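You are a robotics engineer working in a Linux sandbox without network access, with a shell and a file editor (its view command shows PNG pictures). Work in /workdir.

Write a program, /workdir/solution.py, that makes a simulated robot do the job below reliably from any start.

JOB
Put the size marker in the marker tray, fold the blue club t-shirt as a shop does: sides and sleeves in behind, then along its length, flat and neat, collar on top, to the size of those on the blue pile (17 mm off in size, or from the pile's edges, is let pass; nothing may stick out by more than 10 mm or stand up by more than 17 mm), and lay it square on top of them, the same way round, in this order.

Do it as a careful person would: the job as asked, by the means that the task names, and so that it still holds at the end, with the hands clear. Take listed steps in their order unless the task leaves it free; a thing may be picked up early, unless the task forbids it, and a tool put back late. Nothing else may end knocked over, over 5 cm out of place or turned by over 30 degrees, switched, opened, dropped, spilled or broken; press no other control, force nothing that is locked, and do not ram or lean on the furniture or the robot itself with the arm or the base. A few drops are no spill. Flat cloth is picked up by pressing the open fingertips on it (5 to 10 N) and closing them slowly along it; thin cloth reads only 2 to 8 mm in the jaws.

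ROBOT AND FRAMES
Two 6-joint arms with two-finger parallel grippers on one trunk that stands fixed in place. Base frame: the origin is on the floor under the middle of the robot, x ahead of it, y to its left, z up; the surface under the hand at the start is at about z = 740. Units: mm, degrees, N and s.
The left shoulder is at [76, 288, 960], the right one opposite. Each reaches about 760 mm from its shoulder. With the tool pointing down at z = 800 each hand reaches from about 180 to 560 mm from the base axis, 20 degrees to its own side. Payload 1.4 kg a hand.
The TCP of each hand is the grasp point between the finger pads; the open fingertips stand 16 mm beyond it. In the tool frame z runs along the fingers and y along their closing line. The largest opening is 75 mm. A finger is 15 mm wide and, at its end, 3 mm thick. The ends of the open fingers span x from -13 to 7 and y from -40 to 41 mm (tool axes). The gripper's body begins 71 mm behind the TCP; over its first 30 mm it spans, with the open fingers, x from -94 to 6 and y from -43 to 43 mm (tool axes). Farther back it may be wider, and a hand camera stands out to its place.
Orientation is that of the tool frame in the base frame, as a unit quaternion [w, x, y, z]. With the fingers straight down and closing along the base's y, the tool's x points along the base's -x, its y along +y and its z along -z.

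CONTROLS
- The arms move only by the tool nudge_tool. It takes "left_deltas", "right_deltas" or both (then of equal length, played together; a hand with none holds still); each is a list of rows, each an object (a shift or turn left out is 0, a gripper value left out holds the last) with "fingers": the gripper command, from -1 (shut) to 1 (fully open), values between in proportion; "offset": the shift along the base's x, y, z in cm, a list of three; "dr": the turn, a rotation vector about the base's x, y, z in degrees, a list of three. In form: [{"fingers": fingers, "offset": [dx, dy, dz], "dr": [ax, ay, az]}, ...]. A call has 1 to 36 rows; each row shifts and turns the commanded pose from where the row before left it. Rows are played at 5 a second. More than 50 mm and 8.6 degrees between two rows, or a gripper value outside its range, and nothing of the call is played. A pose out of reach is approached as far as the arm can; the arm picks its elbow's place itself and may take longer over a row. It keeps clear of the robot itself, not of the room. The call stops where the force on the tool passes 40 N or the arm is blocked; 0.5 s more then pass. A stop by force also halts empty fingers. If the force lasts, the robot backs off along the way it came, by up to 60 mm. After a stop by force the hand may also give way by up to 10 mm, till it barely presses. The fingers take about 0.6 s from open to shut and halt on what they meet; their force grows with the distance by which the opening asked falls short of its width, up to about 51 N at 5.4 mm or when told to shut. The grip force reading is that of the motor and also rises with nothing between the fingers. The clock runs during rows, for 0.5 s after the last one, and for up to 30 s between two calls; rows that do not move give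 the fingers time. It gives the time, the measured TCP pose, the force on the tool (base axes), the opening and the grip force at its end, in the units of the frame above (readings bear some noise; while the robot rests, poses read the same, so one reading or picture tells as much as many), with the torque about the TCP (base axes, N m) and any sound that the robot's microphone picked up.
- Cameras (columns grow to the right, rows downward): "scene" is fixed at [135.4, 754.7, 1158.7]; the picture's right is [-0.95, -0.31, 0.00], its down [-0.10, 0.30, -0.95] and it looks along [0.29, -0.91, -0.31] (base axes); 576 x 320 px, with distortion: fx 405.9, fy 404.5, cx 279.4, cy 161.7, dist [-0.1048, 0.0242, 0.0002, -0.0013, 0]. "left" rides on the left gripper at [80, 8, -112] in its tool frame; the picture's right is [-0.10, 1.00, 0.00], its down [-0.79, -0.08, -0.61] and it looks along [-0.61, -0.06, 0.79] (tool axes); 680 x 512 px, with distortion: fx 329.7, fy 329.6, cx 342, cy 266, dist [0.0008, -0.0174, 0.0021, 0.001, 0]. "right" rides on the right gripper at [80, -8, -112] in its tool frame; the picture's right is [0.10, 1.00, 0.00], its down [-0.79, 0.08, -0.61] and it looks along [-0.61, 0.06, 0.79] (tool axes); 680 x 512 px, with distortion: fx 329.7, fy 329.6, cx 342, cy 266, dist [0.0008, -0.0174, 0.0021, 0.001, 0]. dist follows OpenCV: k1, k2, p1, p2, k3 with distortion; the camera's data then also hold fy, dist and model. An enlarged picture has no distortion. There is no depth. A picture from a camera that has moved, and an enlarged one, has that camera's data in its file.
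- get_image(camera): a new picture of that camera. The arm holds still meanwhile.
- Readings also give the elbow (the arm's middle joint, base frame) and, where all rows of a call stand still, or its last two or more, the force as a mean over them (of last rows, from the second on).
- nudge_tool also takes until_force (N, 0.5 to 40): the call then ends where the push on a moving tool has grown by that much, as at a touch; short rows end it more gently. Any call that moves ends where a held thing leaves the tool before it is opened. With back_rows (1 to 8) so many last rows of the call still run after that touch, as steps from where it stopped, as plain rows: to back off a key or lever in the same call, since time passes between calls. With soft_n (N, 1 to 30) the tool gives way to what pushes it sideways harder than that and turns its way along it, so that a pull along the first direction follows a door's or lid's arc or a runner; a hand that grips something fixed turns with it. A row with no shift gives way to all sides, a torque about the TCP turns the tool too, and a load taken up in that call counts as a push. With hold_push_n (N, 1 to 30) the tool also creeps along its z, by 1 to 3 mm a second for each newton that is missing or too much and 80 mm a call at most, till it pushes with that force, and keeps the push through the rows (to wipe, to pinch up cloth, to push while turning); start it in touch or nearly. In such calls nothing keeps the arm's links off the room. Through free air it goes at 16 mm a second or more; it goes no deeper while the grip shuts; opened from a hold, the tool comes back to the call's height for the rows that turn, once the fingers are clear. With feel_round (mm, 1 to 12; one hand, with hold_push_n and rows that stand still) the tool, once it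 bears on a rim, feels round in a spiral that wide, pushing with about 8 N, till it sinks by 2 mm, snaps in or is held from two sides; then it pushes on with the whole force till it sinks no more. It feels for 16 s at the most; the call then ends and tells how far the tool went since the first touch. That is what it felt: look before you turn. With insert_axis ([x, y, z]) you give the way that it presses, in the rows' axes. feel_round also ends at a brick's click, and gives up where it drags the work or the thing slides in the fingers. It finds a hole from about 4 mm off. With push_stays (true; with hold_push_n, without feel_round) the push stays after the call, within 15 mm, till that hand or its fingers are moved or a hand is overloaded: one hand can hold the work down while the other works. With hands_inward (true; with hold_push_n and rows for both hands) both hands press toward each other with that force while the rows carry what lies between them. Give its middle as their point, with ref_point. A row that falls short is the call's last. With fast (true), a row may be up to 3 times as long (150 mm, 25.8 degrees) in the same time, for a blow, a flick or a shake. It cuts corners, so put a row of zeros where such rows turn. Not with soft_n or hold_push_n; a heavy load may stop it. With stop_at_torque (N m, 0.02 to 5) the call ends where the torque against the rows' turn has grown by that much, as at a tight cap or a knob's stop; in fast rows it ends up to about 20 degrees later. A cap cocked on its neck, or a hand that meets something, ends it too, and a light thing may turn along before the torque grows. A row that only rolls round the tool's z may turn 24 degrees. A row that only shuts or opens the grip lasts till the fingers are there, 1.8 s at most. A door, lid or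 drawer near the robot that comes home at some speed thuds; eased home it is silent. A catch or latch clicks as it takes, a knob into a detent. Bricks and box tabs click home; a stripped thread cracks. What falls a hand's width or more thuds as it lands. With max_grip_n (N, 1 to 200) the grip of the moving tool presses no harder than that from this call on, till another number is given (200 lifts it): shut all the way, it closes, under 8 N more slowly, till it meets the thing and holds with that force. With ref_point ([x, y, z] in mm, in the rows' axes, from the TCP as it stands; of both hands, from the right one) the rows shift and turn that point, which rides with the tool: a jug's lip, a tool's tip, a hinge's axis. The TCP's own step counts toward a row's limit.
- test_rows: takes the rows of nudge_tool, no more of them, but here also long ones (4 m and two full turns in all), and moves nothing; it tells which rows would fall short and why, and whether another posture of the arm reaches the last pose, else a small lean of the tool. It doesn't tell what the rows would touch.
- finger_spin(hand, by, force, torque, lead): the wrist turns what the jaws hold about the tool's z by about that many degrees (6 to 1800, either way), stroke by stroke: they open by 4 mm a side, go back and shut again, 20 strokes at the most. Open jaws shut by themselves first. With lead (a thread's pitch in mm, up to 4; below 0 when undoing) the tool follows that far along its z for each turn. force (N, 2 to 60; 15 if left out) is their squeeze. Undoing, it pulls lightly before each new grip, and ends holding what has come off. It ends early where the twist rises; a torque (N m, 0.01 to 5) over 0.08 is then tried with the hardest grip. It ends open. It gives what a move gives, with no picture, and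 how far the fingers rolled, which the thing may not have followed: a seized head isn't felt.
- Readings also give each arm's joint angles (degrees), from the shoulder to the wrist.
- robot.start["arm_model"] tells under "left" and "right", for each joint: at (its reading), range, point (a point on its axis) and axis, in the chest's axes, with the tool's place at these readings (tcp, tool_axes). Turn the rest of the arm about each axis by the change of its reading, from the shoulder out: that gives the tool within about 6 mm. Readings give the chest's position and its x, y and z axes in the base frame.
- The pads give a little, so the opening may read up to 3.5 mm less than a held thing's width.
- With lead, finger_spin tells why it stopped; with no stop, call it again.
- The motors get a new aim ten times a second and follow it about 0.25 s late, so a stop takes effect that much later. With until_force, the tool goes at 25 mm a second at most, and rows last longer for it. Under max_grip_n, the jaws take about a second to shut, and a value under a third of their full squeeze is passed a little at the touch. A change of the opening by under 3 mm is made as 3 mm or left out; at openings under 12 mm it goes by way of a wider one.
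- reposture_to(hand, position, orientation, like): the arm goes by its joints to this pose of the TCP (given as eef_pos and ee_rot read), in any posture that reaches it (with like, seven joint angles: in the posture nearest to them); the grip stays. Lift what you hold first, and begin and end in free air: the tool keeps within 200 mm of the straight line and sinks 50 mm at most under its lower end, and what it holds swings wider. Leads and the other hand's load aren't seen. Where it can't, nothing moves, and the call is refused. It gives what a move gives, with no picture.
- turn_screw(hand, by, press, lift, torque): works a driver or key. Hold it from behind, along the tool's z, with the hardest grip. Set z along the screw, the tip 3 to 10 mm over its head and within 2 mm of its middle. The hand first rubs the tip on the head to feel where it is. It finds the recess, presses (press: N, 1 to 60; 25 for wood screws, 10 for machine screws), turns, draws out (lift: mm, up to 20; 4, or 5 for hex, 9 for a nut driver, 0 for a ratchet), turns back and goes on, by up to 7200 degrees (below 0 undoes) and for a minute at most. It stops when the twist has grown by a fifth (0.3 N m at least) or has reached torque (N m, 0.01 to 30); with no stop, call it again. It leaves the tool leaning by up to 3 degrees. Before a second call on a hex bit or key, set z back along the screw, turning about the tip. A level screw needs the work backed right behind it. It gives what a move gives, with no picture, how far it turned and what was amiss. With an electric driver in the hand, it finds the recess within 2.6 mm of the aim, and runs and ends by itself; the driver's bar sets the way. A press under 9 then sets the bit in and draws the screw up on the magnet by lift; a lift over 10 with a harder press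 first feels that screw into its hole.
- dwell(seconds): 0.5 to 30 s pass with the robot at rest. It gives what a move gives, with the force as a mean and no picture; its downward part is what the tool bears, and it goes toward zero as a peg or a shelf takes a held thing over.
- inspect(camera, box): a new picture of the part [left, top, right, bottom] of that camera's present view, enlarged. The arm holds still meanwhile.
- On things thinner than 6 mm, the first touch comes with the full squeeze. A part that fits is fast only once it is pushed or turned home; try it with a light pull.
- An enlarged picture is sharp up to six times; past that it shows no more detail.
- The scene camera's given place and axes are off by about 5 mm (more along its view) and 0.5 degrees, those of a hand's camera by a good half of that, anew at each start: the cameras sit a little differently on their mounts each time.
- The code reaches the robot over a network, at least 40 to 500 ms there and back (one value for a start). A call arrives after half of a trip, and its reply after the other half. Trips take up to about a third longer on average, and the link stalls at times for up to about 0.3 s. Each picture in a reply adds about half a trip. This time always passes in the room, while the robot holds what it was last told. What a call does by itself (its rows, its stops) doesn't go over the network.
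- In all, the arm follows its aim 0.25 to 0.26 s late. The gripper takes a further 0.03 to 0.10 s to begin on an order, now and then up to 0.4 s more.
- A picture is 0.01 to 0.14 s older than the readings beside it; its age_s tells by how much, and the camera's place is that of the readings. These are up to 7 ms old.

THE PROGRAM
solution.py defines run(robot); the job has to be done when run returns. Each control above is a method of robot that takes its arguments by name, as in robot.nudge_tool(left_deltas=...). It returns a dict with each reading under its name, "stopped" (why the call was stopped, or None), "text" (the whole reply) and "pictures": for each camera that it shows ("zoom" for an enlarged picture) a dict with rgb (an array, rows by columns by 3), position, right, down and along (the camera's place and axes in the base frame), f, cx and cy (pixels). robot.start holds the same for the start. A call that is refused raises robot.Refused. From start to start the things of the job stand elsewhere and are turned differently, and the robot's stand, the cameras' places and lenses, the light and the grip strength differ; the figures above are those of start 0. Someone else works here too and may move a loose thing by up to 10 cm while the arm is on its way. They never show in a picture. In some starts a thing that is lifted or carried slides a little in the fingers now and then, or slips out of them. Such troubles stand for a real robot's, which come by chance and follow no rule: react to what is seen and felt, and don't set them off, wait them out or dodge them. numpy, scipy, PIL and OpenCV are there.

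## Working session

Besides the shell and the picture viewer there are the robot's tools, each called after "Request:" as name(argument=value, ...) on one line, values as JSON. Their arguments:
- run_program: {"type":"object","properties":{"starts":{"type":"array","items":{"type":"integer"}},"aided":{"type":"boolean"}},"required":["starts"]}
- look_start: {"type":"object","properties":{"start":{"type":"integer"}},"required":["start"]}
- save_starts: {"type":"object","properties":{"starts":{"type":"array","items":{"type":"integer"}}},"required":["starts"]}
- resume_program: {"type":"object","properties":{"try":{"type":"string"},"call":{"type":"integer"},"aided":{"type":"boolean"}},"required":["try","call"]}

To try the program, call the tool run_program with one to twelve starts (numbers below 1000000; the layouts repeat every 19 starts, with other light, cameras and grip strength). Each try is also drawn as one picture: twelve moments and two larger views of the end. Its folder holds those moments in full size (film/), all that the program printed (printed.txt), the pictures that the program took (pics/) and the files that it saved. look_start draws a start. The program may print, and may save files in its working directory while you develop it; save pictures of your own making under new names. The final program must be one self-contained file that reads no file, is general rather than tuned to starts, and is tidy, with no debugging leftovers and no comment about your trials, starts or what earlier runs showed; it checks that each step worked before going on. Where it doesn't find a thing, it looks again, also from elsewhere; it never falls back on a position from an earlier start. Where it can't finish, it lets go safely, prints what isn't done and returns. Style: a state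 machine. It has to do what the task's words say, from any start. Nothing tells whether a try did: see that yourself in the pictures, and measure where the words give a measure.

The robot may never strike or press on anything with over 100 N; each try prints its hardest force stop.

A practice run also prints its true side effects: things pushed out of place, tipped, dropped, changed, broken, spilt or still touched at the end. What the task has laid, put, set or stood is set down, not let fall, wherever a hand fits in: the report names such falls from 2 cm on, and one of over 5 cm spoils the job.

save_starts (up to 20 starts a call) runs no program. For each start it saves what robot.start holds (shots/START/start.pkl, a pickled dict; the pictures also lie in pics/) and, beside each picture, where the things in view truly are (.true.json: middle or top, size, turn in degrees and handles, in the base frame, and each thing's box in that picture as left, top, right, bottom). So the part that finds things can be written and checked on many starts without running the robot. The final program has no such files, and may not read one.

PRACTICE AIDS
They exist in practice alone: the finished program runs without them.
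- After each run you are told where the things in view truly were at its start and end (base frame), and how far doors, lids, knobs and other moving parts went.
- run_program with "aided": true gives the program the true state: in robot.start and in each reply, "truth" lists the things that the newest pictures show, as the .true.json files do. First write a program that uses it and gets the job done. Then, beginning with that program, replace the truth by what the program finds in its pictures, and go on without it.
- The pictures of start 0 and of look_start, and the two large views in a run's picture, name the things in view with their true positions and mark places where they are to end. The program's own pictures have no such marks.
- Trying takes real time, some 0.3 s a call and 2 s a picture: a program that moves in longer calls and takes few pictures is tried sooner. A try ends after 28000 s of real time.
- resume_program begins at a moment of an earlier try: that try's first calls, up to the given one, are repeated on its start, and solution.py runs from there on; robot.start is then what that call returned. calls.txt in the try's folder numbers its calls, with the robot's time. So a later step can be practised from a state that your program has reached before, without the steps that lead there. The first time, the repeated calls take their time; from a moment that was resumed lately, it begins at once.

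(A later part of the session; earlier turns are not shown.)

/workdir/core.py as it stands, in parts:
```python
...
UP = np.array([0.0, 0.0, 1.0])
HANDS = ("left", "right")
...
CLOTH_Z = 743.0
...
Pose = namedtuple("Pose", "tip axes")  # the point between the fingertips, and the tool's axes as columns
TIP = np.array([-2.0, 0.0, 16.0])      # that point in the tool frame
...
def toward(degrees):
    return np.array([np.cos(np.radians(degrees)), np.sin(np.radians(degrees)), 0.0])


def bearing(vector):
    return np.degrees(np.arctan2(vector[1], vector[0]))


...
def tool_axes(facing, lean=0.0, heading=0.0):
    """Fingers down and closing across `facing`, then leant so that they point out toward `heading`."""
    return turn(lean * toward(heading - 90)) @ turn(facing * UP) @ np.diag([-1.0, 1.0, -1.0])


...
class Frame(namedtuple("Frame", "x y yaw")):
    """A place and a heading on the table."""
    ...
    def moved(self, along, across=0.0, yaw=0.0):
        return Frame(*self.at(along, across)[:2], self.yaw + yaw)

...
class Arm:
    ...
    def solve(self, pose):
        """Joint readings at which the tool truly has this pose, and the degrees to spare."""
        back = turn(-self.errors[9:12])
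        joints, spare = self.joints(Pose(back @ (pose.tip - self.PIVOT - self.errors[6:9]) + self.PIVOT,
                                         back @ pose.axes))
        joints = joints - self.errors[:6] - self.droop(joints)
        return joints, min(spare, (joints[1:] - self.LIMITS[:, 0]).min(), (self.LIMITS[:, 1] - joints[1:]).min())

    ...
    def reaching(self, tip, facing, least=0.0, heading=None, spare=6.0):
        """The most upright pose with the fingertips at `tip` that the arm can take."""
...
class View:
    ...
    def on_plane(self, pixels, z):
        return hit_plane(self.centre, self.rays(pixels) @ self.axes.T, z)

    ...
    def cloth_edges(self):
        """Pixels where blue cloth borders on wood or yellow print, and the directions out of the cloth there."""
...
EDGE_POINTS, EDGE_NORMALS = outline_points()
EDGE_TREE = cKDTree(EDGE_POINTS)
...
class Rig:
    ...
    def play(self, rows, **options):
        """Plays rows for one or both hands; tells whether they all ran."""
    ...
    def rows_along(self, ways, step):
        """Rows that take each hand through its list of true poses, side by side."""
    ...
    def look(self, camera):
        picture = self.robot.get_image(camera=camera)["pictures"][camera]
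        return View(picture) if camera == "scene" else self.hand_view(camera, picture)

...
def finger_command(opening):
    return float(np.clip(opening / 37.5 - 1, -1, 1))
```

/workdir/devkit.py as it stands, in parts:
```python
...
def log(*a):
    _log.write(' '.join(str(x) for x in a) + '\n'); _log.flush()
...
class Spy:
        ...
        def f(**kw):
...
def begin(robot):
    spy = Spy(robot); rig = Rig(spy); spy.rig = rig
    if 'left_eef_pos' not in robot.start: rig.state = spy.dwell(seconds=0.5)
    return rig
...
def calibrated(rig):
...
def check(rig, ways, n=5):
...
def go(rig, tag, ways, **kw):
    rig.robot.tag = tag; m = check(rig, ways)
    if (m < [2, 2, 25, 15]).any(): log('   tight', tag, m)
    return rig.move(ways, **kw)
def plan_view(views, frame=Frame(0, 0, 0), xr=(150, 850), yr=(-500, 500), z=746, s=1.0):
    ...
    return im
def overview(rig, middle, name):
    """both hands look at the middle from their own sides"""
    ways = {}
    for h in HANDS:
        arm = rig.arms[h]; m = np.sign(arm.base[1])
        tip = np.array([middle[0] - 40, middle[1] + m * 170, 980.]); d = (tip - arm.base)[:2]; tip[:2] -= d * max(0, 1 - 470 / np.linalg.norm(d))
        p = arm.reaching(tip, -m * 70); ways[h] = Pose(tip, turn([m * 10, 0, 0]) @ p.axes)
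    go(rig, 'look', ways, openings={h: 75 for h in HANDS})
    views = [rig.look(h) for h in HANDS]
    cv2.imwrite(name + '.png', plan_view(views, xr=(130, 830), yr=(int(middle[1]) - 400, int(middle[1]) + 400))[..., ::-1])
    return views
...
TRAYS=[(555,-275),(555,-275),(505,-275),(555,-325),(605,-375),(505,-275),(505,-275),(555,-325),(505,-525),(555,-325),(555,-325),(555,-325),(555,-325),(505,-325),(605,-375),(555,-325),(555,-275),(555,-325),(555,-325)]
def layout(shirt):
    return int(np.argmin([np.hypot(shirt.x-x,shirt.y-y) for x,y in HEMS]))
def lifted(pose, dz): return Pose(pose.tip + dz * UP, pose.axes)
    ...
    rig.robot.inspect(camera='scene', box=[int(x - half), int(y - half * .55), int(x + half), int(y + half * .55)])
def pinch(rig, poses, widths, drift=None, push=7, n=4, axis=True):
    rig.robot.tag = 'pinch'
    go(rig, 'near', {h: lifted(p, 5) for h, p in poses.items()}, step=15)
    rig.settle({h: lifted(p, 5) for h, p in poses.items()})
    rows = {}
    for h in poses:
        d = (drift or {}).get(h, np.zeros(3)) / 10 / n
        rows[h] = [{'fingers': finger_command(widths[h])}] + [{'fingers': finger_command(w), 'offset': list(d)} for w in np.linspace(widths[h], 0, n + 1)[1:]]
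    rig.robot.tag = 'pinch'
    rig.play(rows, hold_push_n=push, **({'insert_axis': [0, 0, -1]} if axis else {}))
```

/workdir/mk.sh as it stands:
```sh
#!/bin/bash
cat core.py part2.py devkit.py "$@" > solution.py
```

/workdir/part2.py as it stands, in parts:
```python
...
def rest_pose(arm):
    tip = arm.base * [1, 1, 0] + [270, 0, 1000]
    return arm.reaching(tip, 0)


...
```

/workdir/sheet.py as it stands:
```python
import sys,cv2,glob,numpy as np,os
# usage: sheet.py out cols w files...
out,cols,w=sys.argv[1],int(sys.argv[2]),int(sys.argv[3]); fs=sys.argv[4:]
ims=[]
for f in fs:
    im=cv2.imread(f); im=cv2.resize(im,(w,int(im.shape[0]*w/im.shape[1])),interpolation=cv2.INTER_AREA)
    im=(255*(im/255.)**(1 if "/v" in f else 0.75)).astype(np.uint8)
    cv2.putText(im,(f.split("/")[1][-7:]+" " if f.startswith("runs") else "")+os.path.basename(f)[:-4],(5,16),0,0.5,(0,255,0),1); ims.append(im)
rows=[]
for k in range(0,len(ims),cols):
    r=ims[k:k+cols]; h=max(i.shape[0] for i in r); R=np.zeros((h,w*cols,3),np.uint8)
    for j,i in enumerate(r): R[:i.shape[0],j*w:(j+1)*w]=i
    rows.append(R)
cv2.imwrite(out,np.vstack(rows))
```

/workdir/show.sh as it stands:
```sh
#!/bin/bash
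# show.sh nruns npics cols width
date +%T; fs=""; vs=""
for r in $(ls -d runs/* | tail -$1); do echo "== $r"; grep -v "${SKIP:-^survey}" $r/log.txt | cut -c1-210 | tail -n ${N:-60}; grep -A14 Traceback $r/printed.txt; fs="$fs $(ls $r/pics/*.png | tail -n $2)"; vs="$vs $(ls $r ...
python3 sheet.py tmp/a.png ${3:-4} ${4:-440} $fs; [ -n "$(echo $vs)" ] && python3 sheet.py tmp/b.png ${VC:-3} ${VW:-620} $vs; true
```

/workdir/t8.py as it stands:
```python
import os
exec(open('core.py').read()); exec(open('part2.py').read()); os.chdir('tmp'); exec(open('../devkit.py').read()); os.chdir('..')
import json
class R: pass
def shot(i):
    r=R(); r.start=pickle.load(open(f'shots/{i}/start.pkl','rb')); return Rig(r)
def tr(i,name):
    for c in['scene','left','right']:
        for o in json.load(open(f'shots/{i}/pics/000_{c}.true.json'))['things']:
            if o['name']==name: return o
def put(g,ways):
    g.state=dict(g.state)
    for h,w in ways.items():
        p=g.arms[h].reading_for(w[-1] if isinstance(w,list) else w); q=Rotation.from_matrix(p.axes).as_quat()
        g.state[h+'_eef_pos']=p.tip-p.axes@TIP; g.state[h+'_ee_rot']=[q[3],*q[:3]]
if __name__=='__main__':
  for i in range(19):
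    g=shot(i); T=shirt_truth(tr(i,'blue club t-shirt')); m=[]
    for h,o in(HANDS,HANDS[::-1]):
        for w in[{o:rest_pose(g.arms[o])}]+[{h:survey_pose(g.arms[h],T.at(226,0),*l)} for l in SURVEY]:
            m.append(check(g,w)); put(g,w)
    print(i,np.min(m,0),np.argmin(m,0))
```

```bash
cd /workdir; N=45 SKIP='\[\]' ./show.sh 4 6 6 320
```

```text
00:23:10
== runs/010_start0
shirt [283.4 129.7   0.3] [10.2 -0.6  0. ]
27 [rest] t=44.1 rt=3  | l [ 329.2  298.7 1000. ] F[-2  0 -1] w75.1 g0.0 | r [ 329.4 -294.8 1000.7] F[ 2 -1  1] w75.1 g0.1
28 [above] t=47.6 rt=4  | r [294.2 184.1 814.2] F[-3 -2  0] w30.1 g0.0
     ! right hand out of reach, approached as far as the arm can: row 14 (row 14: the arm would meet the other arm; short by 6.0 mm and 1.0 degrees)
29 [near] t=48.5 rt=1  | r [292.6 182.6 812.1] F[-2 -5  1] w30.1 g0.1
     ! right hand out of reach, approached as far as the arm can: row 1 (row 1: the arm would meet the other arm; short by 11.0 mm and 1.0 degrees)
30 [near] t=49.4 rt=1  | r [292.6 182.8 812.2] F[-2 -6  0] w30.1 g0.0
     ! right hand out of reach, approached as far as the arm can: row 1 (row 1: the arm would meet the other arm; short by 38.0 mm and 4.0 degrees)
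31 [near] t=50.3 rt=1  | r [292.6 182.8 812.3] F[-3 -4 -1] w30.1 g0.1
     ! right hand out of reach, approached as far as the arm can: row 1 (row 1: the arm would meet the other arm; short by 37.0 mm and 4.0 degrees)
32 [near] t=51.2 rt=1  | r [292.7 182.9 812.3] F[-2 -4  0] w30.1 g0.0
     ! right hand out of reach, approached as far as the arm can: row 1 (row 1: the arm would meet the other arm; short by 38.0 mm and 4.0 degrees)
33 [pinch] t=52.4 rt=1  | r [294.7 181.7 808.8] F[-4 -5  0] w22.1 g0.1
     ! right hand out of reach, approached as far as the arm can: row 2 (row 2: the arm would meet the robot's body; short by 1.0 mm and 0.0 degrees)
37 [lean] t=54.8 rt=5  | r [291.8 200.8 744.8] F[ -2 -11  17] w22.3 g0.8
   truth centre=[505, 132, 742] top_z=748 own_corners=[[274, 297, 742], [273, -33, 742], [619, -121, 743], [619, 384, 743]] lies_open=1.0 neck=[708, 131, 742]
38 [above] t=57.9 rt=24  | l [698.3 224.9 781.2] F[-4  1  1] w40.0 g0.0
   truth centre=[505, 134, 742] top_z=753 own_corners=[[283, 306, 742], [270, -25, 742], [615, -120, 743], [619, 384, 742]] lies_open=1.0 neck=[707, 131, 742]
39 [near] t=59.0 rt=8  | l [688.1 228.9 749.4] F[0 0 2] w40.0 g0.0
   truth centre=[505, 134, 742] top_z=753 own_corners=[[283, 306, 742], [270, -25, 742], [615, -120, 742], [619, 384, 742]] lies_open=1.0 neck=[707, 131, 742]
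40 [near] t=60.0 rt=8  | l [694.2 226.4 749.2] F[3 0 0] w40.0 g0.1
41 [near] t=61.2 rt=11  | l [697.8 226.6 752.4] F[0 0 0] w40.0 g0.1
   truth centre=[505, 134, 742] top_z=752 own_corners=[[283, 306, 742], [270, -25, 742], [615, -120, 742], [619, 384, 742]] lies_open=1.0 neck=[707, 131, 742]
42 [near] t=62.3 rt=10  | l [694.2 227.  748.4] F[ 2  0 -1] w40.0 g0.2
   truth centre=[505, 134, 742] top_z=752 own_corners=[[283, 306, 742], [270, -25, 742], [615, -120, 742], [619, 384, 742]] lies_open=1.0 neck=[706, 131, 742]
43 [pinch] t=69.2 rt=56  | l [705.3 226.5 744.4] F[-2  0  8] w2.2 g10.4
   truth centre=[513, 136, 742] top_z=751 own_corners=[[287, 310, 742], [277, -23, 743], [619, -116, 742], [640, 374, 743]] lies_open=1.0 neck=[715, 134, 742]
46 [up] t=74.6 rt=27  | l [577.5 288.7 937.3] F[ 0  1 -2] w2.2 g9.5 | r [418.2 -70.1 954.7] F[-2 -2 -1] w22.1 g0.0
   truth centre=[511, 190, 779] top_z=941 own_corners=[[303, 312, 742], [354, -16, 742], [716, 82, 742], [527, 293, 790]] lies_open=0.68 neck=[617, 283, 846]
   truth centre=[509, 191, 779] top_z=941 own_corners=[[303, 312, 742], [354, -16, 742], [715, 93, 742], [527, 293, 790]] lies_open=0.67 neck=[610, 285, 843]
48 [lay] t=77.3 rt=14  | l [473.8 326.3 843.1] F[ 3  0 -1] w2.2 g9.8 | r [311.7 -29.  841.3] F[0 0 2] w22.1 g0.0
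   truth centre=[487, 196, 757] top_z=849 own_corners=[[303, 312, 742], [354, -16, 742], [709, 120, 743], [508, 284, 755]] lies_open=0.64 neck=[531, 309, 769]
   truth centre=[487, 196, 757] top_z=850 own_corners=[[303, 312, 742], [354, -16, 742], [709, 120, 742], [508, 284, 755]] lies_open=0.64 neck=[532, 310, 767]
   tight lay [ 51.2  50.  217.1 -16.8]
50 [lay] t=79.8 rt=13  | l [423.4 361.1 781.9] F[0 0 2] w2.2 g9.6 | r [263.1   0.2 787.1] F[ 0 -2  1] w22.1 g0.1
     ! right hand out of reach, approached as far as the arm can: row 7 (row 7: the arm would meet the robot's body; short by 12.0 mm and 1.0 degrees)
   truth centre=[474, 210, 754] top_z=794 own_corners=[[303, 312, 742], [358, -14, 744], [686, 151, 743], [502, 295, 759]] lies_open=0.63 neck=[509, 335, 753]
53 [open] t=81.6 rt=8  | l [425.2 362.  781. ] F[-3 -1 -1] w22.1 g0.0 | r [263.5   0.3 787.2] F[ 0 -2  0] w22.1 g0.2
   truth centre=[474, 208, 753] top_z=792 own_corners=[[303, 312, 742], [358, -14, 744], [686, 151, 742], [503, 295, 759]] lies_open=0.62 neck=[510, 330, 748]
   tight off [ 51.   50.7 195.7  -7.1]
54 [off] t=82.6 rt=2  | l [412.7 365.3 776.1] F[ 3  1 -1] w22.1 g0.1 | r [263.5   0.3 787.1] F[-1 -2  2] w22.1 g0.0
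     ! right hand out of reach, approached as far as the arm can: row 1 (row 1: the arm would meet the robot's body; short by 13.0 mm and 1.0 degrees)
   tight look [  6.8  -5.7 114.4  69. ]
55 [look] t=86.9 rt=7  | l [359.4 324.6 978.2] F[ 0  1 -1] w75.1 g0.0 | r [351.6  -9.8 971.5] F[-3 -4 -2] w75.1 g0.0
     ! right hand out of reach, approached as far as the arm can: row 18 (row 18: joint 4 at its end (1 is at the shoulder); short by 9.0 mm and 2.0 degrees)
== runs/010_start15
   truth centre=[506, 99, 742] top_z=748 own_corners=[[246, 216, 742], [313, -110, 742], [669, -125, 743], [568, 369, 743]] lies_open=1.0 neck=[705, 140, 742]
survey left 1.0 [271.1  45.8  11.3]
survey left 1.0 [272.2  43.9  11. ]
survey left 0.97 [271.8  43.1  11. ]
survey left 1.0 [270.4  44.2  10.8]
survey left 0.88 [268.8  46.5  10.8]
survey left 0.78 [267.6  46.9  10.7]
survey right 1.0 [276.5  49.1  10.8]
survey right 0.73 [276.   50.2  10.7]
survey right 0.97 [276.8  51.7  10.7]
survey right 1.0 [276.3  50.7  10.8]
survey right 0.91 [275.5  50.4  10.9]
survey right 0.98 [275.7  50.1  11. ]
misfit [1.2 0.8 1.3 1.1 0.4 1.4 1.  0.3 1.  1.1 0.7 1.1 1.2]
left [ 0.2 -0.  -0.2  1.9 -2.8  0.7 11.1  2.6 -1.7  0.2 -1.1  0.1 -0.3  2.6 -0.7 -0.  -0.4 -0. ]
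right [-0.2  0.2  0.5  0.5 -0.3  0.4 -3.1 -2.6  1.6 -0.  -0.9 -0.1  3.8  1.5 -7.6 -0.2 -0.3 -0. ]
shirt [275.7  50.1  11. ] [-3.4 -2.6 -0.6]
27 [rest] t=50.1 rt=3  | l [ 328.2  300.2 1000.1] F[2 1 1] w75.0 g0.0 | r [ 329.  -297.4  999.3] F[ 1 -1 -1] w75.0 g0.1
28 [above] t=53.0 rt=3  | l [575.3 178.2 802.4] F[-3  1  0] w40.0 g0.2 | r [418.3   4.9 802.6] F[-2 -1  0] w40.0 g0.0
29 [near] t=54.7 rt=3  | l [572.4 179.8 749.7] F[-6  1  0] w40.0 g0.1 | r [421.6   8.3 749.2] F[0 0 1] w40.0 g0.1
30 [near] t=55.8 rt=6  | l [565.  180.8 743.6] F[ 5 -1  1] w40.0 g0.2 | r [422.7   8.4 747.2] F[0 0 1] w40.0 g0.1
   truth centre=[506, 99, 742] top_z=748 own_corners=[[246, 216, 742], [313, -110, 742], [669, -125, 742], [568, 369, 743]] lies_open=1.0 neck=[704, 140, 742]
31 [near] t=56.9 rt=8  | l [571.4 179.4 746. ] F[ 7 -2 -2] w40.0 g0.1
32 [near] t=58.0 rt=8  | l [580.8 176.7 753.1] F[-7  2  1] w40.0 g0.1 | r [426.    8.9 748. ] F[-2 -2  0] w40.0 g0.0
33 [press] t=59.2 rt=10  | l [576.9 178.2 749.2] F[ 1 -1  0] w40.0 g0.1 | r [425.4   8.1 746.4] F[-3 -2  2] w40.0 g0.0
   truth centre=[506, 99, 742] top_z=747 own_corners=[[246, 216, 742], [313, -110, 742], [669, -125, 742], [568, 369, 743]] lies_open=1.0 neck=[704, 140, 742]
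34 [slide] t=63.8 rt=43  | l [427.2 219.6 743.5] F[ 4  0 13] w39.6 g0.0 | r [470.8   8.1 742.6] F[-2 -1  4] w39.9 g0.1
   truth centre=[460, 123, 742] top_z=747 own_corners=[[207, 15, 742], [489, -154, 742], [734, 96, 742], [301, 345, 743]] lies_open=1.0 neck=[553, 293, 742]
   tight up [ 55.6  -8.8 123.3 142.9]
36 [up] t=66.0 rt=13  | l [409.  221.8 803.7] F[ 0  1 -1] w40.0 g0.0 | r [475.5  11.3 809.4] F[-3 -2  1] w40.0 g0.0
   truth centre=[456, 125, 742] top_z=748 own_corners=[[206, 6, 742], [493, -154, 742], [731, 110, 742], [284, 337, 742]] lies_open=1.0 neck=[544, 299, 742]
   tight look [  6.4  -5.8 104.5 160.2]
37 [look] t=69.9 rt=5  | l [393.6 278.4 969.1] F[ 1  0 -1] w75.0 g0.0 | r [401.4 -50.2 952.6] F[2 2 0] w75.0 g0.0
     ! right hand out of reach, approached as far as the arm can: row 15 (row 15: joint 4 at its end (1 is at the shoulder); short by 14.0 mm and 2.0 degrees)
== runs/010_start17
survey right 1.0 [234.   69.8  11. ]
survey right 0.91 [233.4  69.8  11.1]
survey right 0.98 [233.7  69.4  11.2]
misfit [1.2 1.  1.5 0.6 0.9 1.2 0.7 0.6 1.1 1.  0.7 1.1 1.4]
left [-0.   0.2  0.1  6.2  1.5 -2.2 15.3  1.3 -3.6  0.  -0.6 -0.1 -2.7  1.9 -0.4 -0.1 -0.  -0. ]
right [ 0.2  0.5 -0.1 -0.8  0.4  5.5 -7.3 -1.3  4.6 -0.3 -1.1  0.1 -1.8  0.9  1.   0.1 -0.1  0. ]
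shirt [233.7  69.4  11.2] [-8.6  4.9  0.2]
27 [rest] t=46.2 rt=3  | l [ 328.2  298.3 1000.5] F[2 0 1] w74.9 g0.1 | r [ 330.1 -294.5  997. ] F[3 0 1] w74.9 g0.0
28 [above] t=50.0 rt=5  | r [221.6 165.1 800.5] F[-1 -3  0] w30.0 g0.2
   tight near [ 5.7 32.2 82.4  1.2]
29 [near] t=51.6 rt=2  | r [221.2 157.8 748.9] F[-1 -2  2] w30.0 g0.0
30 [near] t=52.5 rt=4  | r [224.  164.2 747.5] F[-2 -4  1] w30.0 g0.0
   truth centre=[470, 109, 742] top_z=748 own_corners=[[211, 228, 742], [274, -98, 742], [631, -117, 743], [534, 378, 742]] lies_open=1.0 neck=[669, 148, 742]
31 [near] t=53.5 rt=3  | r [223.7 166.3 748.5] F[-2 -4  0] w30.0 g0.1
32 [near] t=54.5 rt=2  | r [221.9 164.7 747.5] F[0 1 0] w30.0 g0.1
33 [pinch] t=56.8 rt=12  | r [231.7 166.7 742.5] F[-3 -5  5] w0.0 g41.2
   truth centre=[470, 109, 742] top_z=752 own_corners=[[213, 226, 745], [274, -97, 742], [631, -117, 742], [534, 378, 742]] lies_open=1.0 neck=[669, 148, 742]
   tight lean [  5.7  48.8 115.8   0.7]
37 [lean] t=59.8 rt=15  | r [234.  161.3 747.2] F[1 1 1] w0.0 g41.8
   truth centre=[471, 109, 742] top_z=753 own_corners=[[212, 221, 743], [274, -97, 742], [631, -117, 742], [534, 378, 742]] lies_open=1.0 neck=[669, 148, 742]
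   tight above [ 18.4  67.  114.4  -0.3]
38 [above] t=62.6 rt=26  | l [622.6 243.1 779.4] F[-4  0  0] w40.2 g0.1
   truth centre=[471, 109, 742] top_z=754 own_corners=[[213, 222, 742], [274, -97, 742], [631, -117, 742], [534, 378, 742]] lies_open=1.0 neck=[669, 148, 742]
   tight near [ 62.9  66.5 138.2  -0.9]
39 [near] t=63.8 rt=8  | l [614.6 243.9 749.8] F[-1  0  2] w40.2 g0.1
   truth centre=[471, 109, 742] top_z=754 own_corners=[[212, 222, 742], [274, -97, 742], [631, -117, 742], [534, 378, 742]] lies_open=1.0 neck=[669, 148, 742]
40 [near] t=64.7 rt=7  | l [618.4 243.2 750.2] F[1 0 0] w40.2 g0.1
41 [near] t=65.7 rt=6  | l [619.2 243.1 750.7] F[0 0 0] w40.2 g0.1
42 [pinch] t=68.5 rt=18  | l [628.4 242.3 743.1] F[-3  0  8] w0.0 g41.1
   truth centre=[475, 110, 742] top_z=753 own_corners=[[218, 226, 743], [276, -94, 742], [631, -118, 741], [542, 377, 742]] lies_open=1.0 neck=[675, 145, 742]
   truth centre=[476, 110, 742] top_z=753 own_corners=[[218, 226, 743], [276, -94, 742], [631, -118, 741], [542, 377, 742]] lies_open=1.0 neck=[675, 145, 742]
   tight up [ 13.7  18.3 137.3   2.2]
45 [up] t=75.2 rt=14  | l [629.4 210.6 999.5] F[ 5 -1  2] w0.0 g41.6 | r [ 473.  -144.7 1016.6] F[-3 -2 -3] w0.0 g41.6
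   truth centre=[476, 110, 742] top_z=751 own_corners=[[219, 229, 742], [277, -94, 742], [631, -118, 741], [543, 377, 742]] lies_open=1.0 neck=[675, 145, 742]
47 [lay] t=79.1 rt=5  | l [479.5 279.7 844. ] F[ 2  1 -1] w0.0 g41.3 | r [311.1 -76.9 840.3] F[0 0 1] w0.0 g42.3
   tight lay [ 43.6  41.4 222.3 -17.7]
49 [lay] t=81.9 rt=3  | l [412.  313.4 771.8] F[1 1 1] w0.0 g41.4 | r [247.6 -42.4 773.3] F[-1  0  1] w0.0 g42.6
     ! right hand out of reach, approached as far as the arm can: row 8 (row 8: the arm would meet the robot's body; short by 4.0 mm and 0.0 degrees)
52 [open] t=84.2 rt=1  | l [414.2 314.4 771.5] F[-1  0  0] w21.8 g0.1 | r [249.4 -41.4 773.2] F[-1 -1  0] w21.8 g0.0
   tight off [ 42.9  42.1 221.8  -8.5]
53 [off] t=85.1 rt=2  | l [403.4 318.4 768.4] F[ 2  1 -1] w21.8 g0.0 | r [249.4 -41.4 773.3] F[-1 -2  0] w21.8 g0.1
     ! right hand out of reach, approached as far as the arm can: row 1 (row 1: the arm would meet the robot's body; short by 11.0 mm and 1.0 degrees)
   tight look [  5.7  -4.5 111.6  53.4]
54 [look] t=89.5 rt=6  | l [356.  273.1 979. ] F[ 1  0 -1] w74.9 g0.2 | r [352.4 -64.7 970.9] F[-3 -3 -2] w74.9 g0.0
     ! right hand out of reach, approached as far as the arm can: row 18 (row 18: joint 4 at its end (1 is at the shoulder); short by 10.0 mm and 2.0 degrees)
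== runs/010_start9
   truth centre=[500, 104, 742] top_z=748 own_corners=[[292, 299, 742], [249, -31, 742], [581, -161, 743], [647, 339, 743]] lies_open=1.0 neck=[701, 78, 742]
survey left 1.0 [266.  131.9  -6.3]
survey left 0.99 [266.7 131.3  -7. ]
survey left 1.0 [264.5 131.2  -7.2]
survey left 1.0 [264.7 132.2  -7.1]
survey left 0.78 [263.7 132.7  -7.1]
survey left 0.74 [262.6 133.6  -7.4]
survey right 1.0 [264.4 133.2  -7.3]
survey right 0.62 [266.3 134.2  -7.6]
survey right 0.9 [266.3 134.7  -7.5]
survey right 0.98 [266.3 135.   -7.6]
survey right 0.89 [265.7 134.9  -7.5]
survey right 0.97 [265.5 134.8  -7.5]
misfit [1.  0.9 0.9 0.7 0.9 0.6 1.5 0.3 1.3 1.  0.6 1.  0.9]
left [-0.   0.1 -1.4  0.8 -0.4 -1.   6.9  1.   4.9 -0.  -1.7 -0.1 -3.7  1.5  4.3 -0.4 -0.2 -0. ]
right [ 0.1  0.8  0.7  1.3 -0.2  1.5  1.1 -1.   2.9 -0.2 -0.9  0.1  0.8  1.2  3.4  0.  -0.3 -0. ]
shirt [265.5 134.8  -7.5] [-4.7  0.7  0. ]
27 [rest] t=43.1 rt=3  | l [328.9 299.9 999.7] F[1 0 0] w75.1 g0.2 | r [ 331.6 -294.1 1002.4] F[1 0 1] w75.1 g0.1
28 [above] t=46.3 rt=4  | r [497.1 103.1 802. ] F[-4 -4  1] w75.1 g0.1
29 [near] t=47.9 rt=4  | r [497.  101.6 751.7] F[-5 -4  9] w74.8 g0.1
   truth centre=[501, 105, 742] top_z=748 own_corners=[[293, 298, 742], [253, -31, 742], [580, -160, 743], [647, 339, 742]] lies_open=1.0 neck=[701, 78, 742]
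30 [near] t=48.8 rt=7  | r [497.3 102.8 750.7] F[-2 -1 13] w74.8 g0.0
   truth centre=[502, 105, 742] top_z=748 own_corners=[[293, 298, 742], [254, -31, 742], [579, -159, 743], [647, 339, 742]] lies_open=1.0 neck=[701, 78, 742]
31 [near] t=49.7 rt=7  | r [497.9 104.  750.4] F[-6 -3 17] w74.8 g0.1
   truth centre=[502, 105, 742] top_z=748 own_corners=[[293, 297, 742], [257, -31, 742], [579, -159, 743], [647, 339, 742]] lies_open=1.0 neck=[702, 78, 742]
32 [near] t=50.6 rt=9  | r [501.5 105.5 750.2] F[-1 -2 19] w74.8 g0.1
   truth centre=[504, 106, 742] top_z=749 own_corners=[[294, 296, 742], [262, -32, 742], [577, -157, 743], [647, 340, 741]] lies_open=1.0 neck=[702, 79, 742]
33 [press] t=51.7 rt=9  | r [501.8 105.4 752.3] F[ 2  1 12] w74.8 g0.1
34 [slide] t=54.8 rt=30  | r [448.9 129.9 747.6] F[-1 -2  6] w74.8 g0.0
   truth centre=[489, 111, 743] top_z=756 own_corners=[[287, 298, 742], [257, -33, 742], [577, -143, 743], [627, 341, 742]] lies_open=0.99 neck=[681, 89, 742]
   truth centre=[489, 111, 743] top_z=757 own_corners=[[287, 298, 742], [257, -33, 742], [577, -143, 743], [626, 341, 742]] lies_open=0.99 neck=[681, 89, 742]
36 [up] t=56.5 rt=14  | r [442.9 123.7 810.3] F[-3 -3 -1] w75.1 g0.0
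   truth centre=[487, 110, 743] top_z=761 own_corners=[[288, 298, 742], [254, -33, 742], [577, -143, 742], [620, 342, 742]] lies_open=0.99 neck=[679, 90, 742]
   tight look [  4.7  -3.3  96.6 192.7]
37 [look] t=59.5 rt=4  | l [394.2 284.9 979.8] F[-3  1 -1] w75.1 g0.2 | r [392.3 -49.  966.2] F[ 0  0 -1] w75.1 g0.1
     ! right hand out of reach, approached as far as the arm can: row 11 (row 11: joint 4 at its end (1 is at the shoulder); short by 12.0 mm and 1.0 degrees)
```

```bash
cd /workdir; python3 sheet.py tmp/a.png 4 480 runs/010_start{15,9,0}/v1.png $(ls runs/010_start17/pics/*.png | tail -n 13 | head -4) $(ls runs/010_start0/pics/*.png | tail -n 11 | head -5)
```

```text
(no output)
```

View /workdir/tmp/a.png

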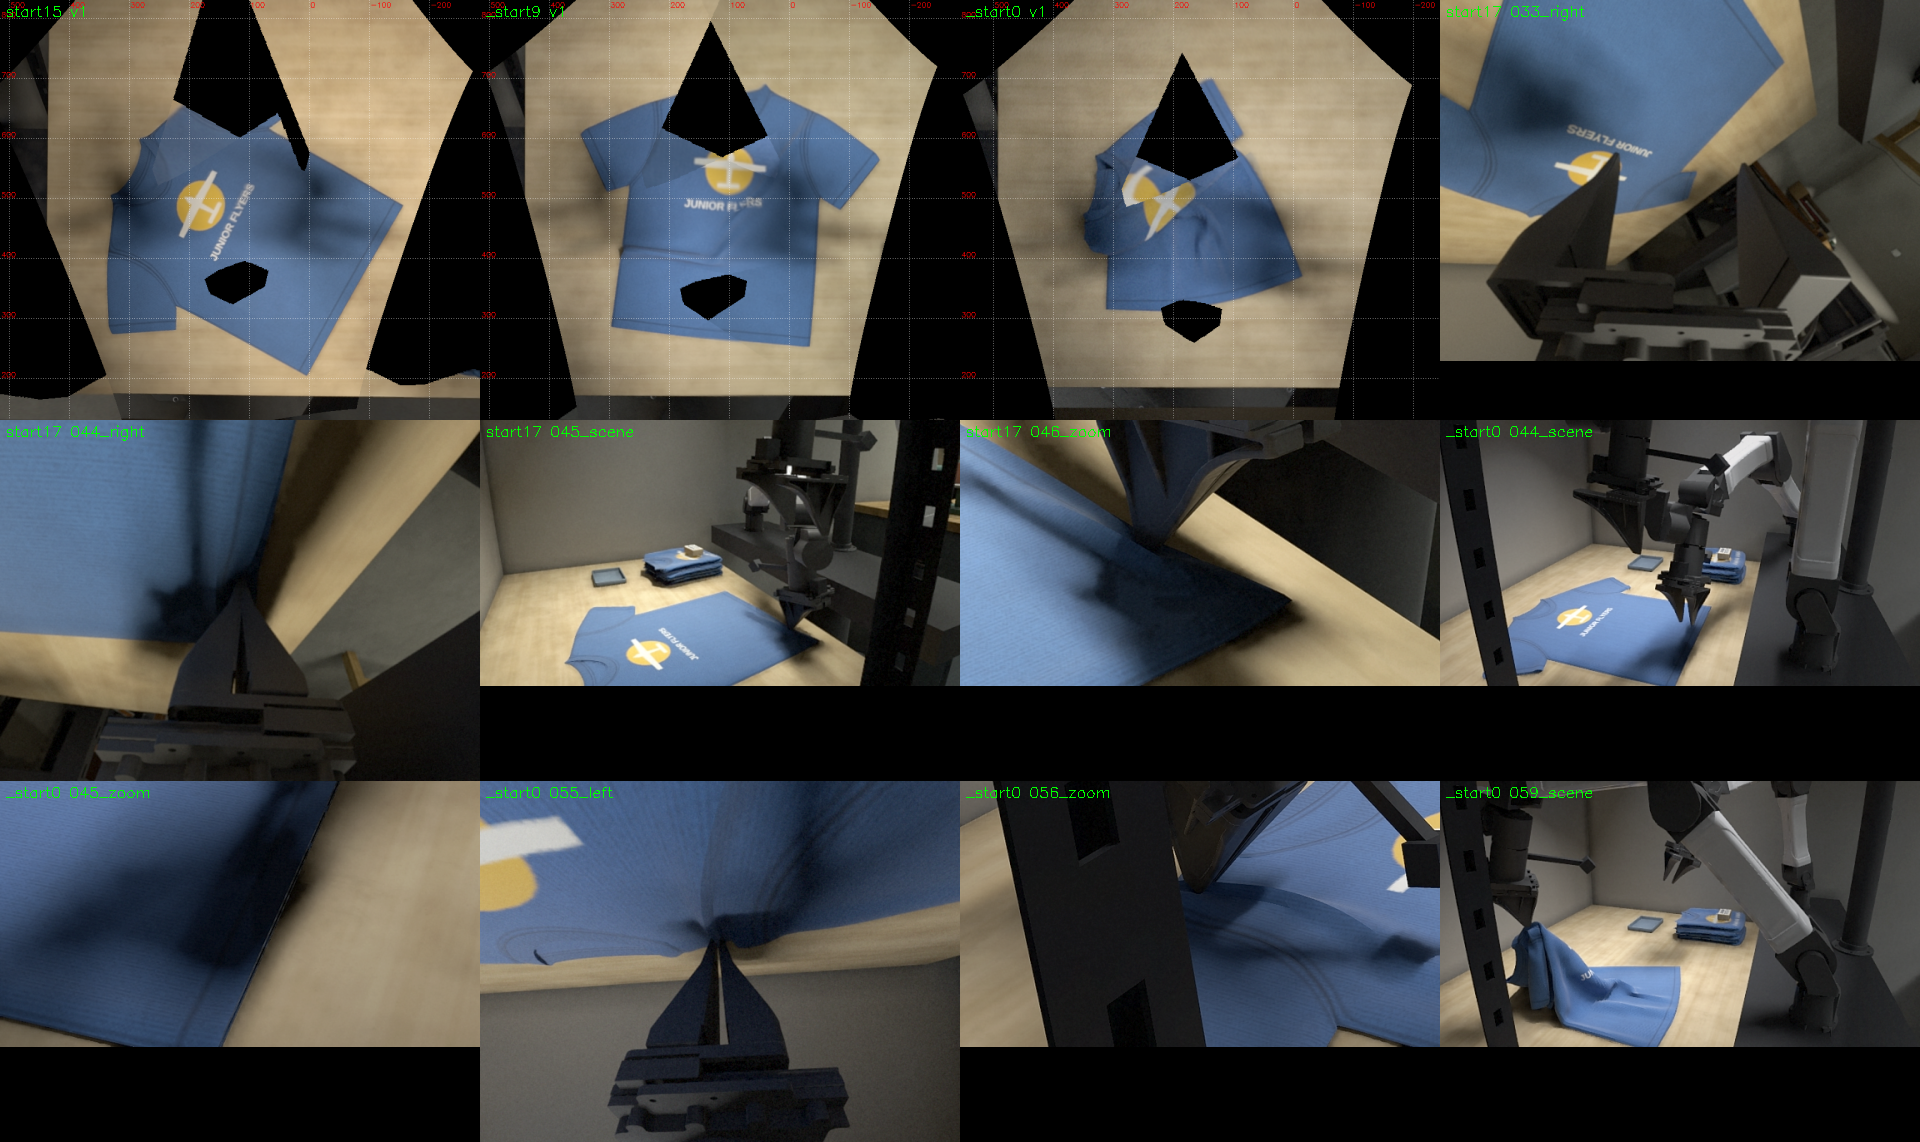

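```bash
cd /workdir
cat >> part2.py <<'E'


def watch_pose(arm, target, facing=0.0, height=1020.0):
    """A pose from which the hand camera has the target in the free part of its picture."""
    for lean in range(0, 50, 4):
        axes = tool_axes(facing, lean, facing)
        camera_height = height + (axes @ ([80, 0, -112] - TIP))[2] - target[2]
        camera = target - camera_height * np.tan(np.radians(19 + lean)) * toward(facing) + camera_height * UP
        pose = Pose(camera - axes @ ([80, 0, -112] - TIP), axes)
        if arm.solve(pose)[1] > 10:
            break
    return pose


def fit_shirt(views, guess):
    """The flat shirt's place from calibrated views, and the share of the edges that agree with it."""
    points = np.vstack([view.on_plane(pixels, CLOTH_Z) for view in views if len(pixels := view.cloth_edges()[0])])
    shirt = guess
    for reach in (30, 20, 12, 8, 5, 4, 3, 3):
        local = shirt.local(points)
        distance, nearest = EDGE_TREE.query(local)
        normal = EDGE_NORMALS[nearest]
        weight = 1 / (1 + (distance / reach) ** 2)
        slopes = np.c_[normal, np.radians(local[:, 0] * normal[:, 1] - local[:, 1] * normal[:, 0])]
        miss = ((local - EDGE_POINTS[nearest]) * normal).sum(1)
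        shirt = shirt.moved(*np.linalg.lstsq(slopes * weight[:, None], miss * weight, rcond=None)[0])
    return shirt, (distance < 5).sum() / max((distance < 40).sum(), 1)
E
python3 - <<'E'
s=open('/workdir/devkit.py').read()
a=s.index('def overview'); b=s.index('HEMS=')
s=s[:a]+'''def overview(rig, middle, name=None, apart=125, facing=22):
    ways = {h: watch_pose(rig.arms[h], np.array([middle[0], middle[1] + m * (apart-55), 745.]), -m * facing) for h, m in zip(HANDS, (1, -1))}
    go(rig, 'look', ways, openings={h: 75 for h in HANDS})
    views = [rig.look(h) for h in HANDS]
    if name: cv2.imwrite(name + '.png', plan_view(views, xr=(150, 750), yr=(int(middle[1]) - 350, int(middle[1]) + 350))[..., ::-1])
    return views
'''+s[b:]
a=s.index('def pinch(')
s=s[:a]+'''def each(f): return {h: f(h, m) for h, m in zip(HANDS, (1, -1))}
def run_ways(rig, tag, ws, **kw): return go(rig, tag, {h: [w[h] for w in ws] for h in ws[0]}, **kw)
def descend(rig, poses, widths, last=3):
    run_ways(rig, 'above', [{h: lifted(p, z) for h, p in poses.items()} for z in (70, 24)], openings=widths)
    go(rig, 'near', {h: lifted(p, last) for h, p in poses.items()}, step=12)
    log('    aim', *[(poses[h].tip, rig.pose(h).tip - poses[h].tip) for h in poses])
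STILL = {'offset': [0, 0, 0]}
def pinch(rig, widths, push=7, n=4, wait=6, axis=False):
    rows = {h: [STILL] * wait + [{'fingers': finger_command(w)} for w in np.linspace(widths[h], 0, n + 1)[1:]] for h in widths}
    rig.robot.tag = f'pinch {widths} push{push} n{n} wait{wait}'
    rig.play(rows, hold_push_n=push, **({'insert_axis': [0, 0, -1]} if axis else {}))
def slide(rig, c0, c1, spots, width=0, push=4, facing=None):
    def at(t, z):
        F = Frame(*(np.array(c0) + t * (np.array(c1) - c0)))
        return {h: rig.arms[h].reaching(F.at(*sp, z), bearing(F.at(*sp) - rig.arms[h].base) * .5 if facing is None else F.yaw + facing[h], spare=16) for h, sp in spots.items()}
    descend(rig, at(0, 743), {h: width for h in spots}, last=2)
    rig.robot.tag = 'slide'; ws = [at(t, 743) for t in np.linspace(0, 1, 7)[1:]]; ways = {h: [w[h] for w in ws] for h in spots}; log('   check', check(rig, ways))
    rows = rig.rows_along(ways, 14)
    rig.play({h: [STILL] * 5 + rows[h] + [STILL] for h in rows}, hold_push_n=push)
    go(rig, 'up', {h: lifted(rig.pose(h), 40) for h in spots}, step=20)
def find(rig, guess, name=None):
    views = overview(rig, guess.at(226, 0), name); S, share = fit_shirt(views, guess); log('found', np.array(S), round(share, 2), 'off', np.array(S) - guess); return S
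'''
open('/workdir/devkit.py','w').write(s)
E
cat > e9.py <<'E'
def run(robot):
    rig=begin(robot); S=calibrated(rig); L=layout(S); edge=TRAYS[L][0]-380; yc=TRAYS[L][1]+440; A=rig.arms
    go(rig,'rest',{h:rest_pose(A[h]) for h in HANDS})
    goal=Frame(edge+270,yc,90).moved(-226)
    slide(rig,S.moved(226),goal.moved(226),{'left':(80,80),'right':(-110,-70)})
    S=find(rig,goal,'v1')
    tests={15:[(40,7,4,6),(40,7,1,6),(25,7,3,6)],17:[(40,7,4,6),(40,10,8,6),(55,7,4,6)],0:[(40,5,4,6),(30,10,4,6),(30,7,8,6)],9:[(40,14,4,6),(20,7,3,6),(55,7,2,6)],
           4:[(30,7,3,6),(30,7,3,12),(30,4,3,6)],2:[(30,7,3,6),(40,7,3,6),(22,7,3,6)]}[L]
    for k,(w,push,n,wait) in enumerate(tests):
        if L in(4,2): P={'left':A['left'].reaching(S.at(430-w/2+7,95),0),'right':A['right'].reaching(S.at(w/2-7,95),0)}
        else: P={'left':A['left'].reaching(S.at(410,95),S.yaw-180),'right':A['right'].reaching(S.at(14,95),S.yaw)}
        descend(rig,P,each(lambda h,m:w)); pinch(rig,each(lambda h,m:w),push,n,wait)
        go(rig,'lift',each(lambda h,m:lifted(P[h],45)),step=15); rig.look('left'); rig.look('right')
        go(rig,'down',each(lambda h,m:lifted(P[h],6)),step=15)
        rig.robot.tag='open'; rig.play(each(lambda h,m:[{'fingers':finger_command(w)}]))
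        go(rig,'up',each(lambda h,m:lifted(P[h],50)),step=25)
        S=find(rig,S,'v2' if k==2 else None)
E
./mk.sh e9.py
```

```text
(no output)
```

Request:
run_program(starts=[15,17,0,9,4,2], aided=true)

```text
start 15: the program ran to its end; ended at 88 s after 45 calls; force stops 0; side effects: none; picture: runs/011_start15/film.png
truly, at the start (base frame, mm): size marker middle [282.0, -316.0, 812.0], turned -88.0 degrees; tray top [555.0, -325.0, 744.0], turned -90.0 degrees; blue club t-shirt middle [506.0, 99.0, 742.0], its own corners (two of the hem, then the upper outer ends) [[246.0, 216.0, 742.0], [313.0, -110.0, 742.0], [669.0, -125.0, 743.0], [568.0, 369.0, 743.0]], the middle of its top edge [705.0, 140.0, 742.0], 100% lying open; folded club t-shirt middle [327.0, -315.0, 792.0], turned -88.0 degrees; folded club t-shirt middle [335.0, -307.0, 771.0], turned -86.0 degrees; folded club t-shirt middle [329.0, -316.0, 750.0], turned -89.0 degrees; marker tray middle [555.0, -325.0, 748.0], turned -90.0 degrees
truly, at the end (base frame, mm): size marker middle [282.0, -316.0, 812.0], turned -88.0 degrees; tray top [555.0, -325.0, 744.0], turned -90.0 degrees; blue club t-shirt middle [436.0, 114.0, 745.0], its own corners (two of the hem, then the upper outer ends) [[295.0, -74.0, 742.0], [526.0, -139.0, 742.0], [687.0, 159.0, 742.0], [263.0, 302.0, 742.0]], the middle of its top edge [506.0, 246.0, 749.0], 86% lying open; folded club t-shirt middle [327.0, -315.0, 792.0], turned -88.0 degrees; folded club t-shirt middle [335.0, -307.0, 771.0], turned -86.0 degrees; folded club t-shirt middle [329.0, -316.0, 750.0], turned -89.0 degrees

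start 17: the program ran to its end; ended at 83 s after 45 calls; force stops 0; side effects: none; picture: runs/011_start17/film.png
truly, at the start (base frame, mm): size marker middle [289.0, -290.0, 812.0], turned -82.0 degrees; tray top [555.0, -325.0, 744.0], turned -90.0 degrees; blue club t-shirt middle [470.0, 109.0, 742.0], its own corners (two of the hem, then the upper outer ends) [[211.0, 228.0, 742.0], [274.0, -98.0, 742.0], [631.0, -117.0, 743.0], [534.0, 378.0, 743.0]], the middle of its top edge [669.0, 148.0, 742.0], 100% lying open; folded club t-shirt middle [334.0, -285.0, 792.0], turned -82.0 degrees; folded club t-shirt middle [340.0, -274.0, 771.0], turned -81.0 degrees; folded club t-shirt middle [336.0, -282.0, 750.0], turned -84.0 degrees; marker tray middle [555.0, -325.0, 748.0], turned -90.0 degrees
truly, at the end (base frame, mm): size marker middle [289.0, -290.0, 812.0], turned -82.0 degrees; tray top [555.0, -325.0, 744.0], turned -90.0 degrees; blue club t-shirt middle [432.0, 93.0, 746.0], its own corners (two of the hem, then the upper outer ends) [[286.0, -66.0, 742.0], [481.0, -150.0, 742.0], [654.0, 22.0, 743.0], [281.0, 307.0, 742.0]], the middle of its top edge [528.0, 219.0, 742.0], 79% lying open; folded club t-shirt middle [334.0, -285.0, 792.0], turned -82.0 degrees; folded club t-shirt middle [340.0, -274.0, 771.0], turned -81.0 degrees; folded club t-shirt middle [336.0, -282.0, 750.0], turned -84.0 degrees

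start 0: the program ran to its end; ended at 78 s after 45 calls; force stops 0; side effects: none; picture: runs/011_start0/film.png
truly, at the start (base frame, mm): size marker middle [284.0, -279.0, 812.0], turned -88.0 degrees; tray top [555.0, -275.0, 744.0], turned -90.0 degrees; blue club t-shirt middle [505.0, 131.0, 742.0], its own corners (two of the hem, then the upper outer ends) [[273.0, 297.0, 742.0], [274.0, -36.0, 742.0], [621.0, -121.0, 743.0], [619.0, 384.0, 743.0]], the middle of its top edge [708.0, 132.0, 742.0], 100% lying open; folded club t-shirt middle [330.0, -278.0, 792.0], turned -88.0 degrees; folded club t-shirt middle [337.0, -271.0, 771.0], turned -87.0 degrees; folded club t-shirt middle [331.0, -279.0, 750.0], turned -90.0 degrees; marker tray middle [555.0, -275.0, 748.0], turned -90.0 degrees
truly, at the end (base frame, mm): size marker middle [284.0, -279.0, 812.0], turned -88.0 degrees; tray top [555.0, -275.0, 744.0], turned -90.0 degrees; blue club t-shirt middle [433.0, 179.0, 746.0], its own corners (two of the hem, then the upper outer ends) [[224.0, 77.0, 742.0], [519.0, -78.0, 742.0], [683.0, 198.0, 741.0], [280.0, 365.0, 742.0]], the middle of its top edge [466.0, 352.0, 742.0], 86% lying open; folded club t-shirt middle [330.0, -278.0, 792.0], turned -88.0 degrees; folded club t-shirt middle [337.0, -271.0, 771.0], turned -87.0 degrees; folded club t-shirt middle [331.0, -279.0, 750.0], turned -90.0 degrees

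start 9: the program ran to its end; ended at 69 s after 45 calls; force stops 0; side effects: none; picture: runs/011_start9/film.png
truly, at the start (base frame, mm): size marker middle [297.0, -262.0, 812.0], turned -86.0 degrees; tray top [555.0, -325.0, 744.0], turned -90.0 degrees; blue club t-shirt middle [500.0, 104.0, 742.0], its own corners (two of the hem, then the upper outer ends) [[292.0, 299.0, 742.0], [249.0, -31.0, 742.0], [581.0, -161.0, 743.0], [647.0, 339.0, 743.0]], the middle of its top edge [701.0, 78.0, 742.0], 100% lying open; folded club t-shirt middle [342.0, -259.0, 792.0], turned -85.0 degrees; folded club t-shirt middle [349.0, -250.0, 771.0], turned -84.0 degrees; folded club t-shirt middle [344.0, -258.0, 750.0], turned -87.0 degrees; marker tray middle [555.0, -325.0, 748.0], turned -90.0 degrees
truly, at the end (base frame, mm): size marker middle [297.0, -262.0, 812.0], turned -86.0 degrees; tray top [555.0, -325.0, 744.0], turned -90.0 degrees; blue club t-shirt middle [440.0, 108.0, 748.0], its own corners (two of the hem, then the upper outer ends) [[274.0, -39.0, 743.0], [510.0, -126.0, 742.0], [654.0, 47.0, 741.0], [312.0, 321.0, 742.0]], the middle of its top edge [524.0, 183.0, 742.0], 74% lying open; folded club t-shirt middle [342.0, -259.0, 792.0], turned -85.0 degrees; folded club t-shirt middle [349.0, -250.0, 771.0], turned -84.0 degrees; folded club t-shirt middle [344.0, -258.0, 750.0], turned -87.0 degrees

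start 4: the program ran to its end; ended at 126 s after 71 calls; force stops 0; side effects: none; picture: runs/011_start4/film.png
truly, at the start (base frame, mm): size marker middle [328.0, -300.0, 812.0], turned -87.0 degrees; tray top [605.0, -375.0, 744.0], turned -90.0 degrees; blue club t-shirt middle [513.0, 96.0, 742.0], its own corners (two of the hem, then the upper outer ends) [[259.0, 225.0, 742.0], [309.0, -104.0, 742.0], [665.0, -136.0, 743.0], [588.0, 363.0, 743.0]], the middle of its top edge [714.0, 127.0, 742.0], 100% lying open; folded club t-shirt middle [373.0, -299.0, 792.0], turned -87.0 degrees; folded club t-shirt middle [381.0, -291.0, 771.0], turned -86.0 degrees; folded club t-shirt middle [376.0, -300.0, 750.0], turned -89.0 degrees; marker tray middle [605.0, -375.0, 748.0], turned -90.0 degrees
truly, at the end (base frame, mm): size marker middle [328.0, -300.0, 812.0], turned -87.0 degrees; tray top [605.0, -375.0, 744.0], turned -90.0 degrees; blue club t-shirt middle [472.0, 35.0, 745.0], its own corners (two of the hem, then the upper outer ends) [[299.0, -160.0, 742.0], [579.0, -194.0, 742.0], [710.0, 34.0, 741.0], [263.0, 195.0, 743.0]], the middle of its top edge [523.0, 222.0, 742.0], 89% lying open; folded club t-shirt middle [373.0, -299.0, 792.0], turned -87.0 degrees; folded club t-shirt middle [381.0, -291.0, 771.0], turned -86.0 degrees; folded club t-shirt middle [376.0, -300.0, 750.0], turned -89.0 degrees

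start 2: the program ran to its end; ended at 102 s after 71 calls; force stops 0; side effects: none; picture: runs/011_start2/film.png
truly, at the start (base frame, mm): size marker middle [253.0, -257.0, 812.0], turned -92.0 degrees; tray top [505.0, -275.0, 744.0], turned -90.0 degrees; blue club t-shirt middle [412.0, 132.0, 742.0], its own corners (two of the hem, then the upper outer ends) [[180.0, 298.0, 742.0], [181.0, -35.0, 742.0], [528.0, -120.0, 743.0], [526.0, 385.0, 743.0]], the middle of its top edge [615.0, 133.0, 742.0], 100% lying open; folded club t-shirt middle [299.0, -260.0, 792.0], turned -92.0 degrees; folded club t-shirt middle [304.0, -256.0, 771.0], turned -91.0 degrees; folded club t-shirt middle [298.0, -264.0, 750.0], turned -94.0 degrees; marker tray middle [505.0, -275.0, 748.0], turned -90.0 degrees
truly, at the end (base frame, mm): size marker middle [253.0, -257.0, 812.0], turned -92.0 degrees; tray top [505.0, -275.0, 744.0], turned -90.0 degrees; blue club t-shirt middle [383.0, 145.0, 746.0], its own corners (two of the hem, then the upper outer ends) [[183.0, -16.0, 742.0], [476.0, -81.0, 742.0], [589.0, 74.0, 742.0], [230.0, 354.0, 742.0]], the middle of its top edge [471.0, 259.0, 742.0], 80% lying open; folded club t-shirt middle [299.0, -260.0, 792.0], turned -92.0 degrees; folded club t-shirt middle [304.0, -256.0, 771.0], turned -91.0 degrees; folded club t-shirt middle [298.0, -264.0, 750.0], turned -94.0 degrees
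```

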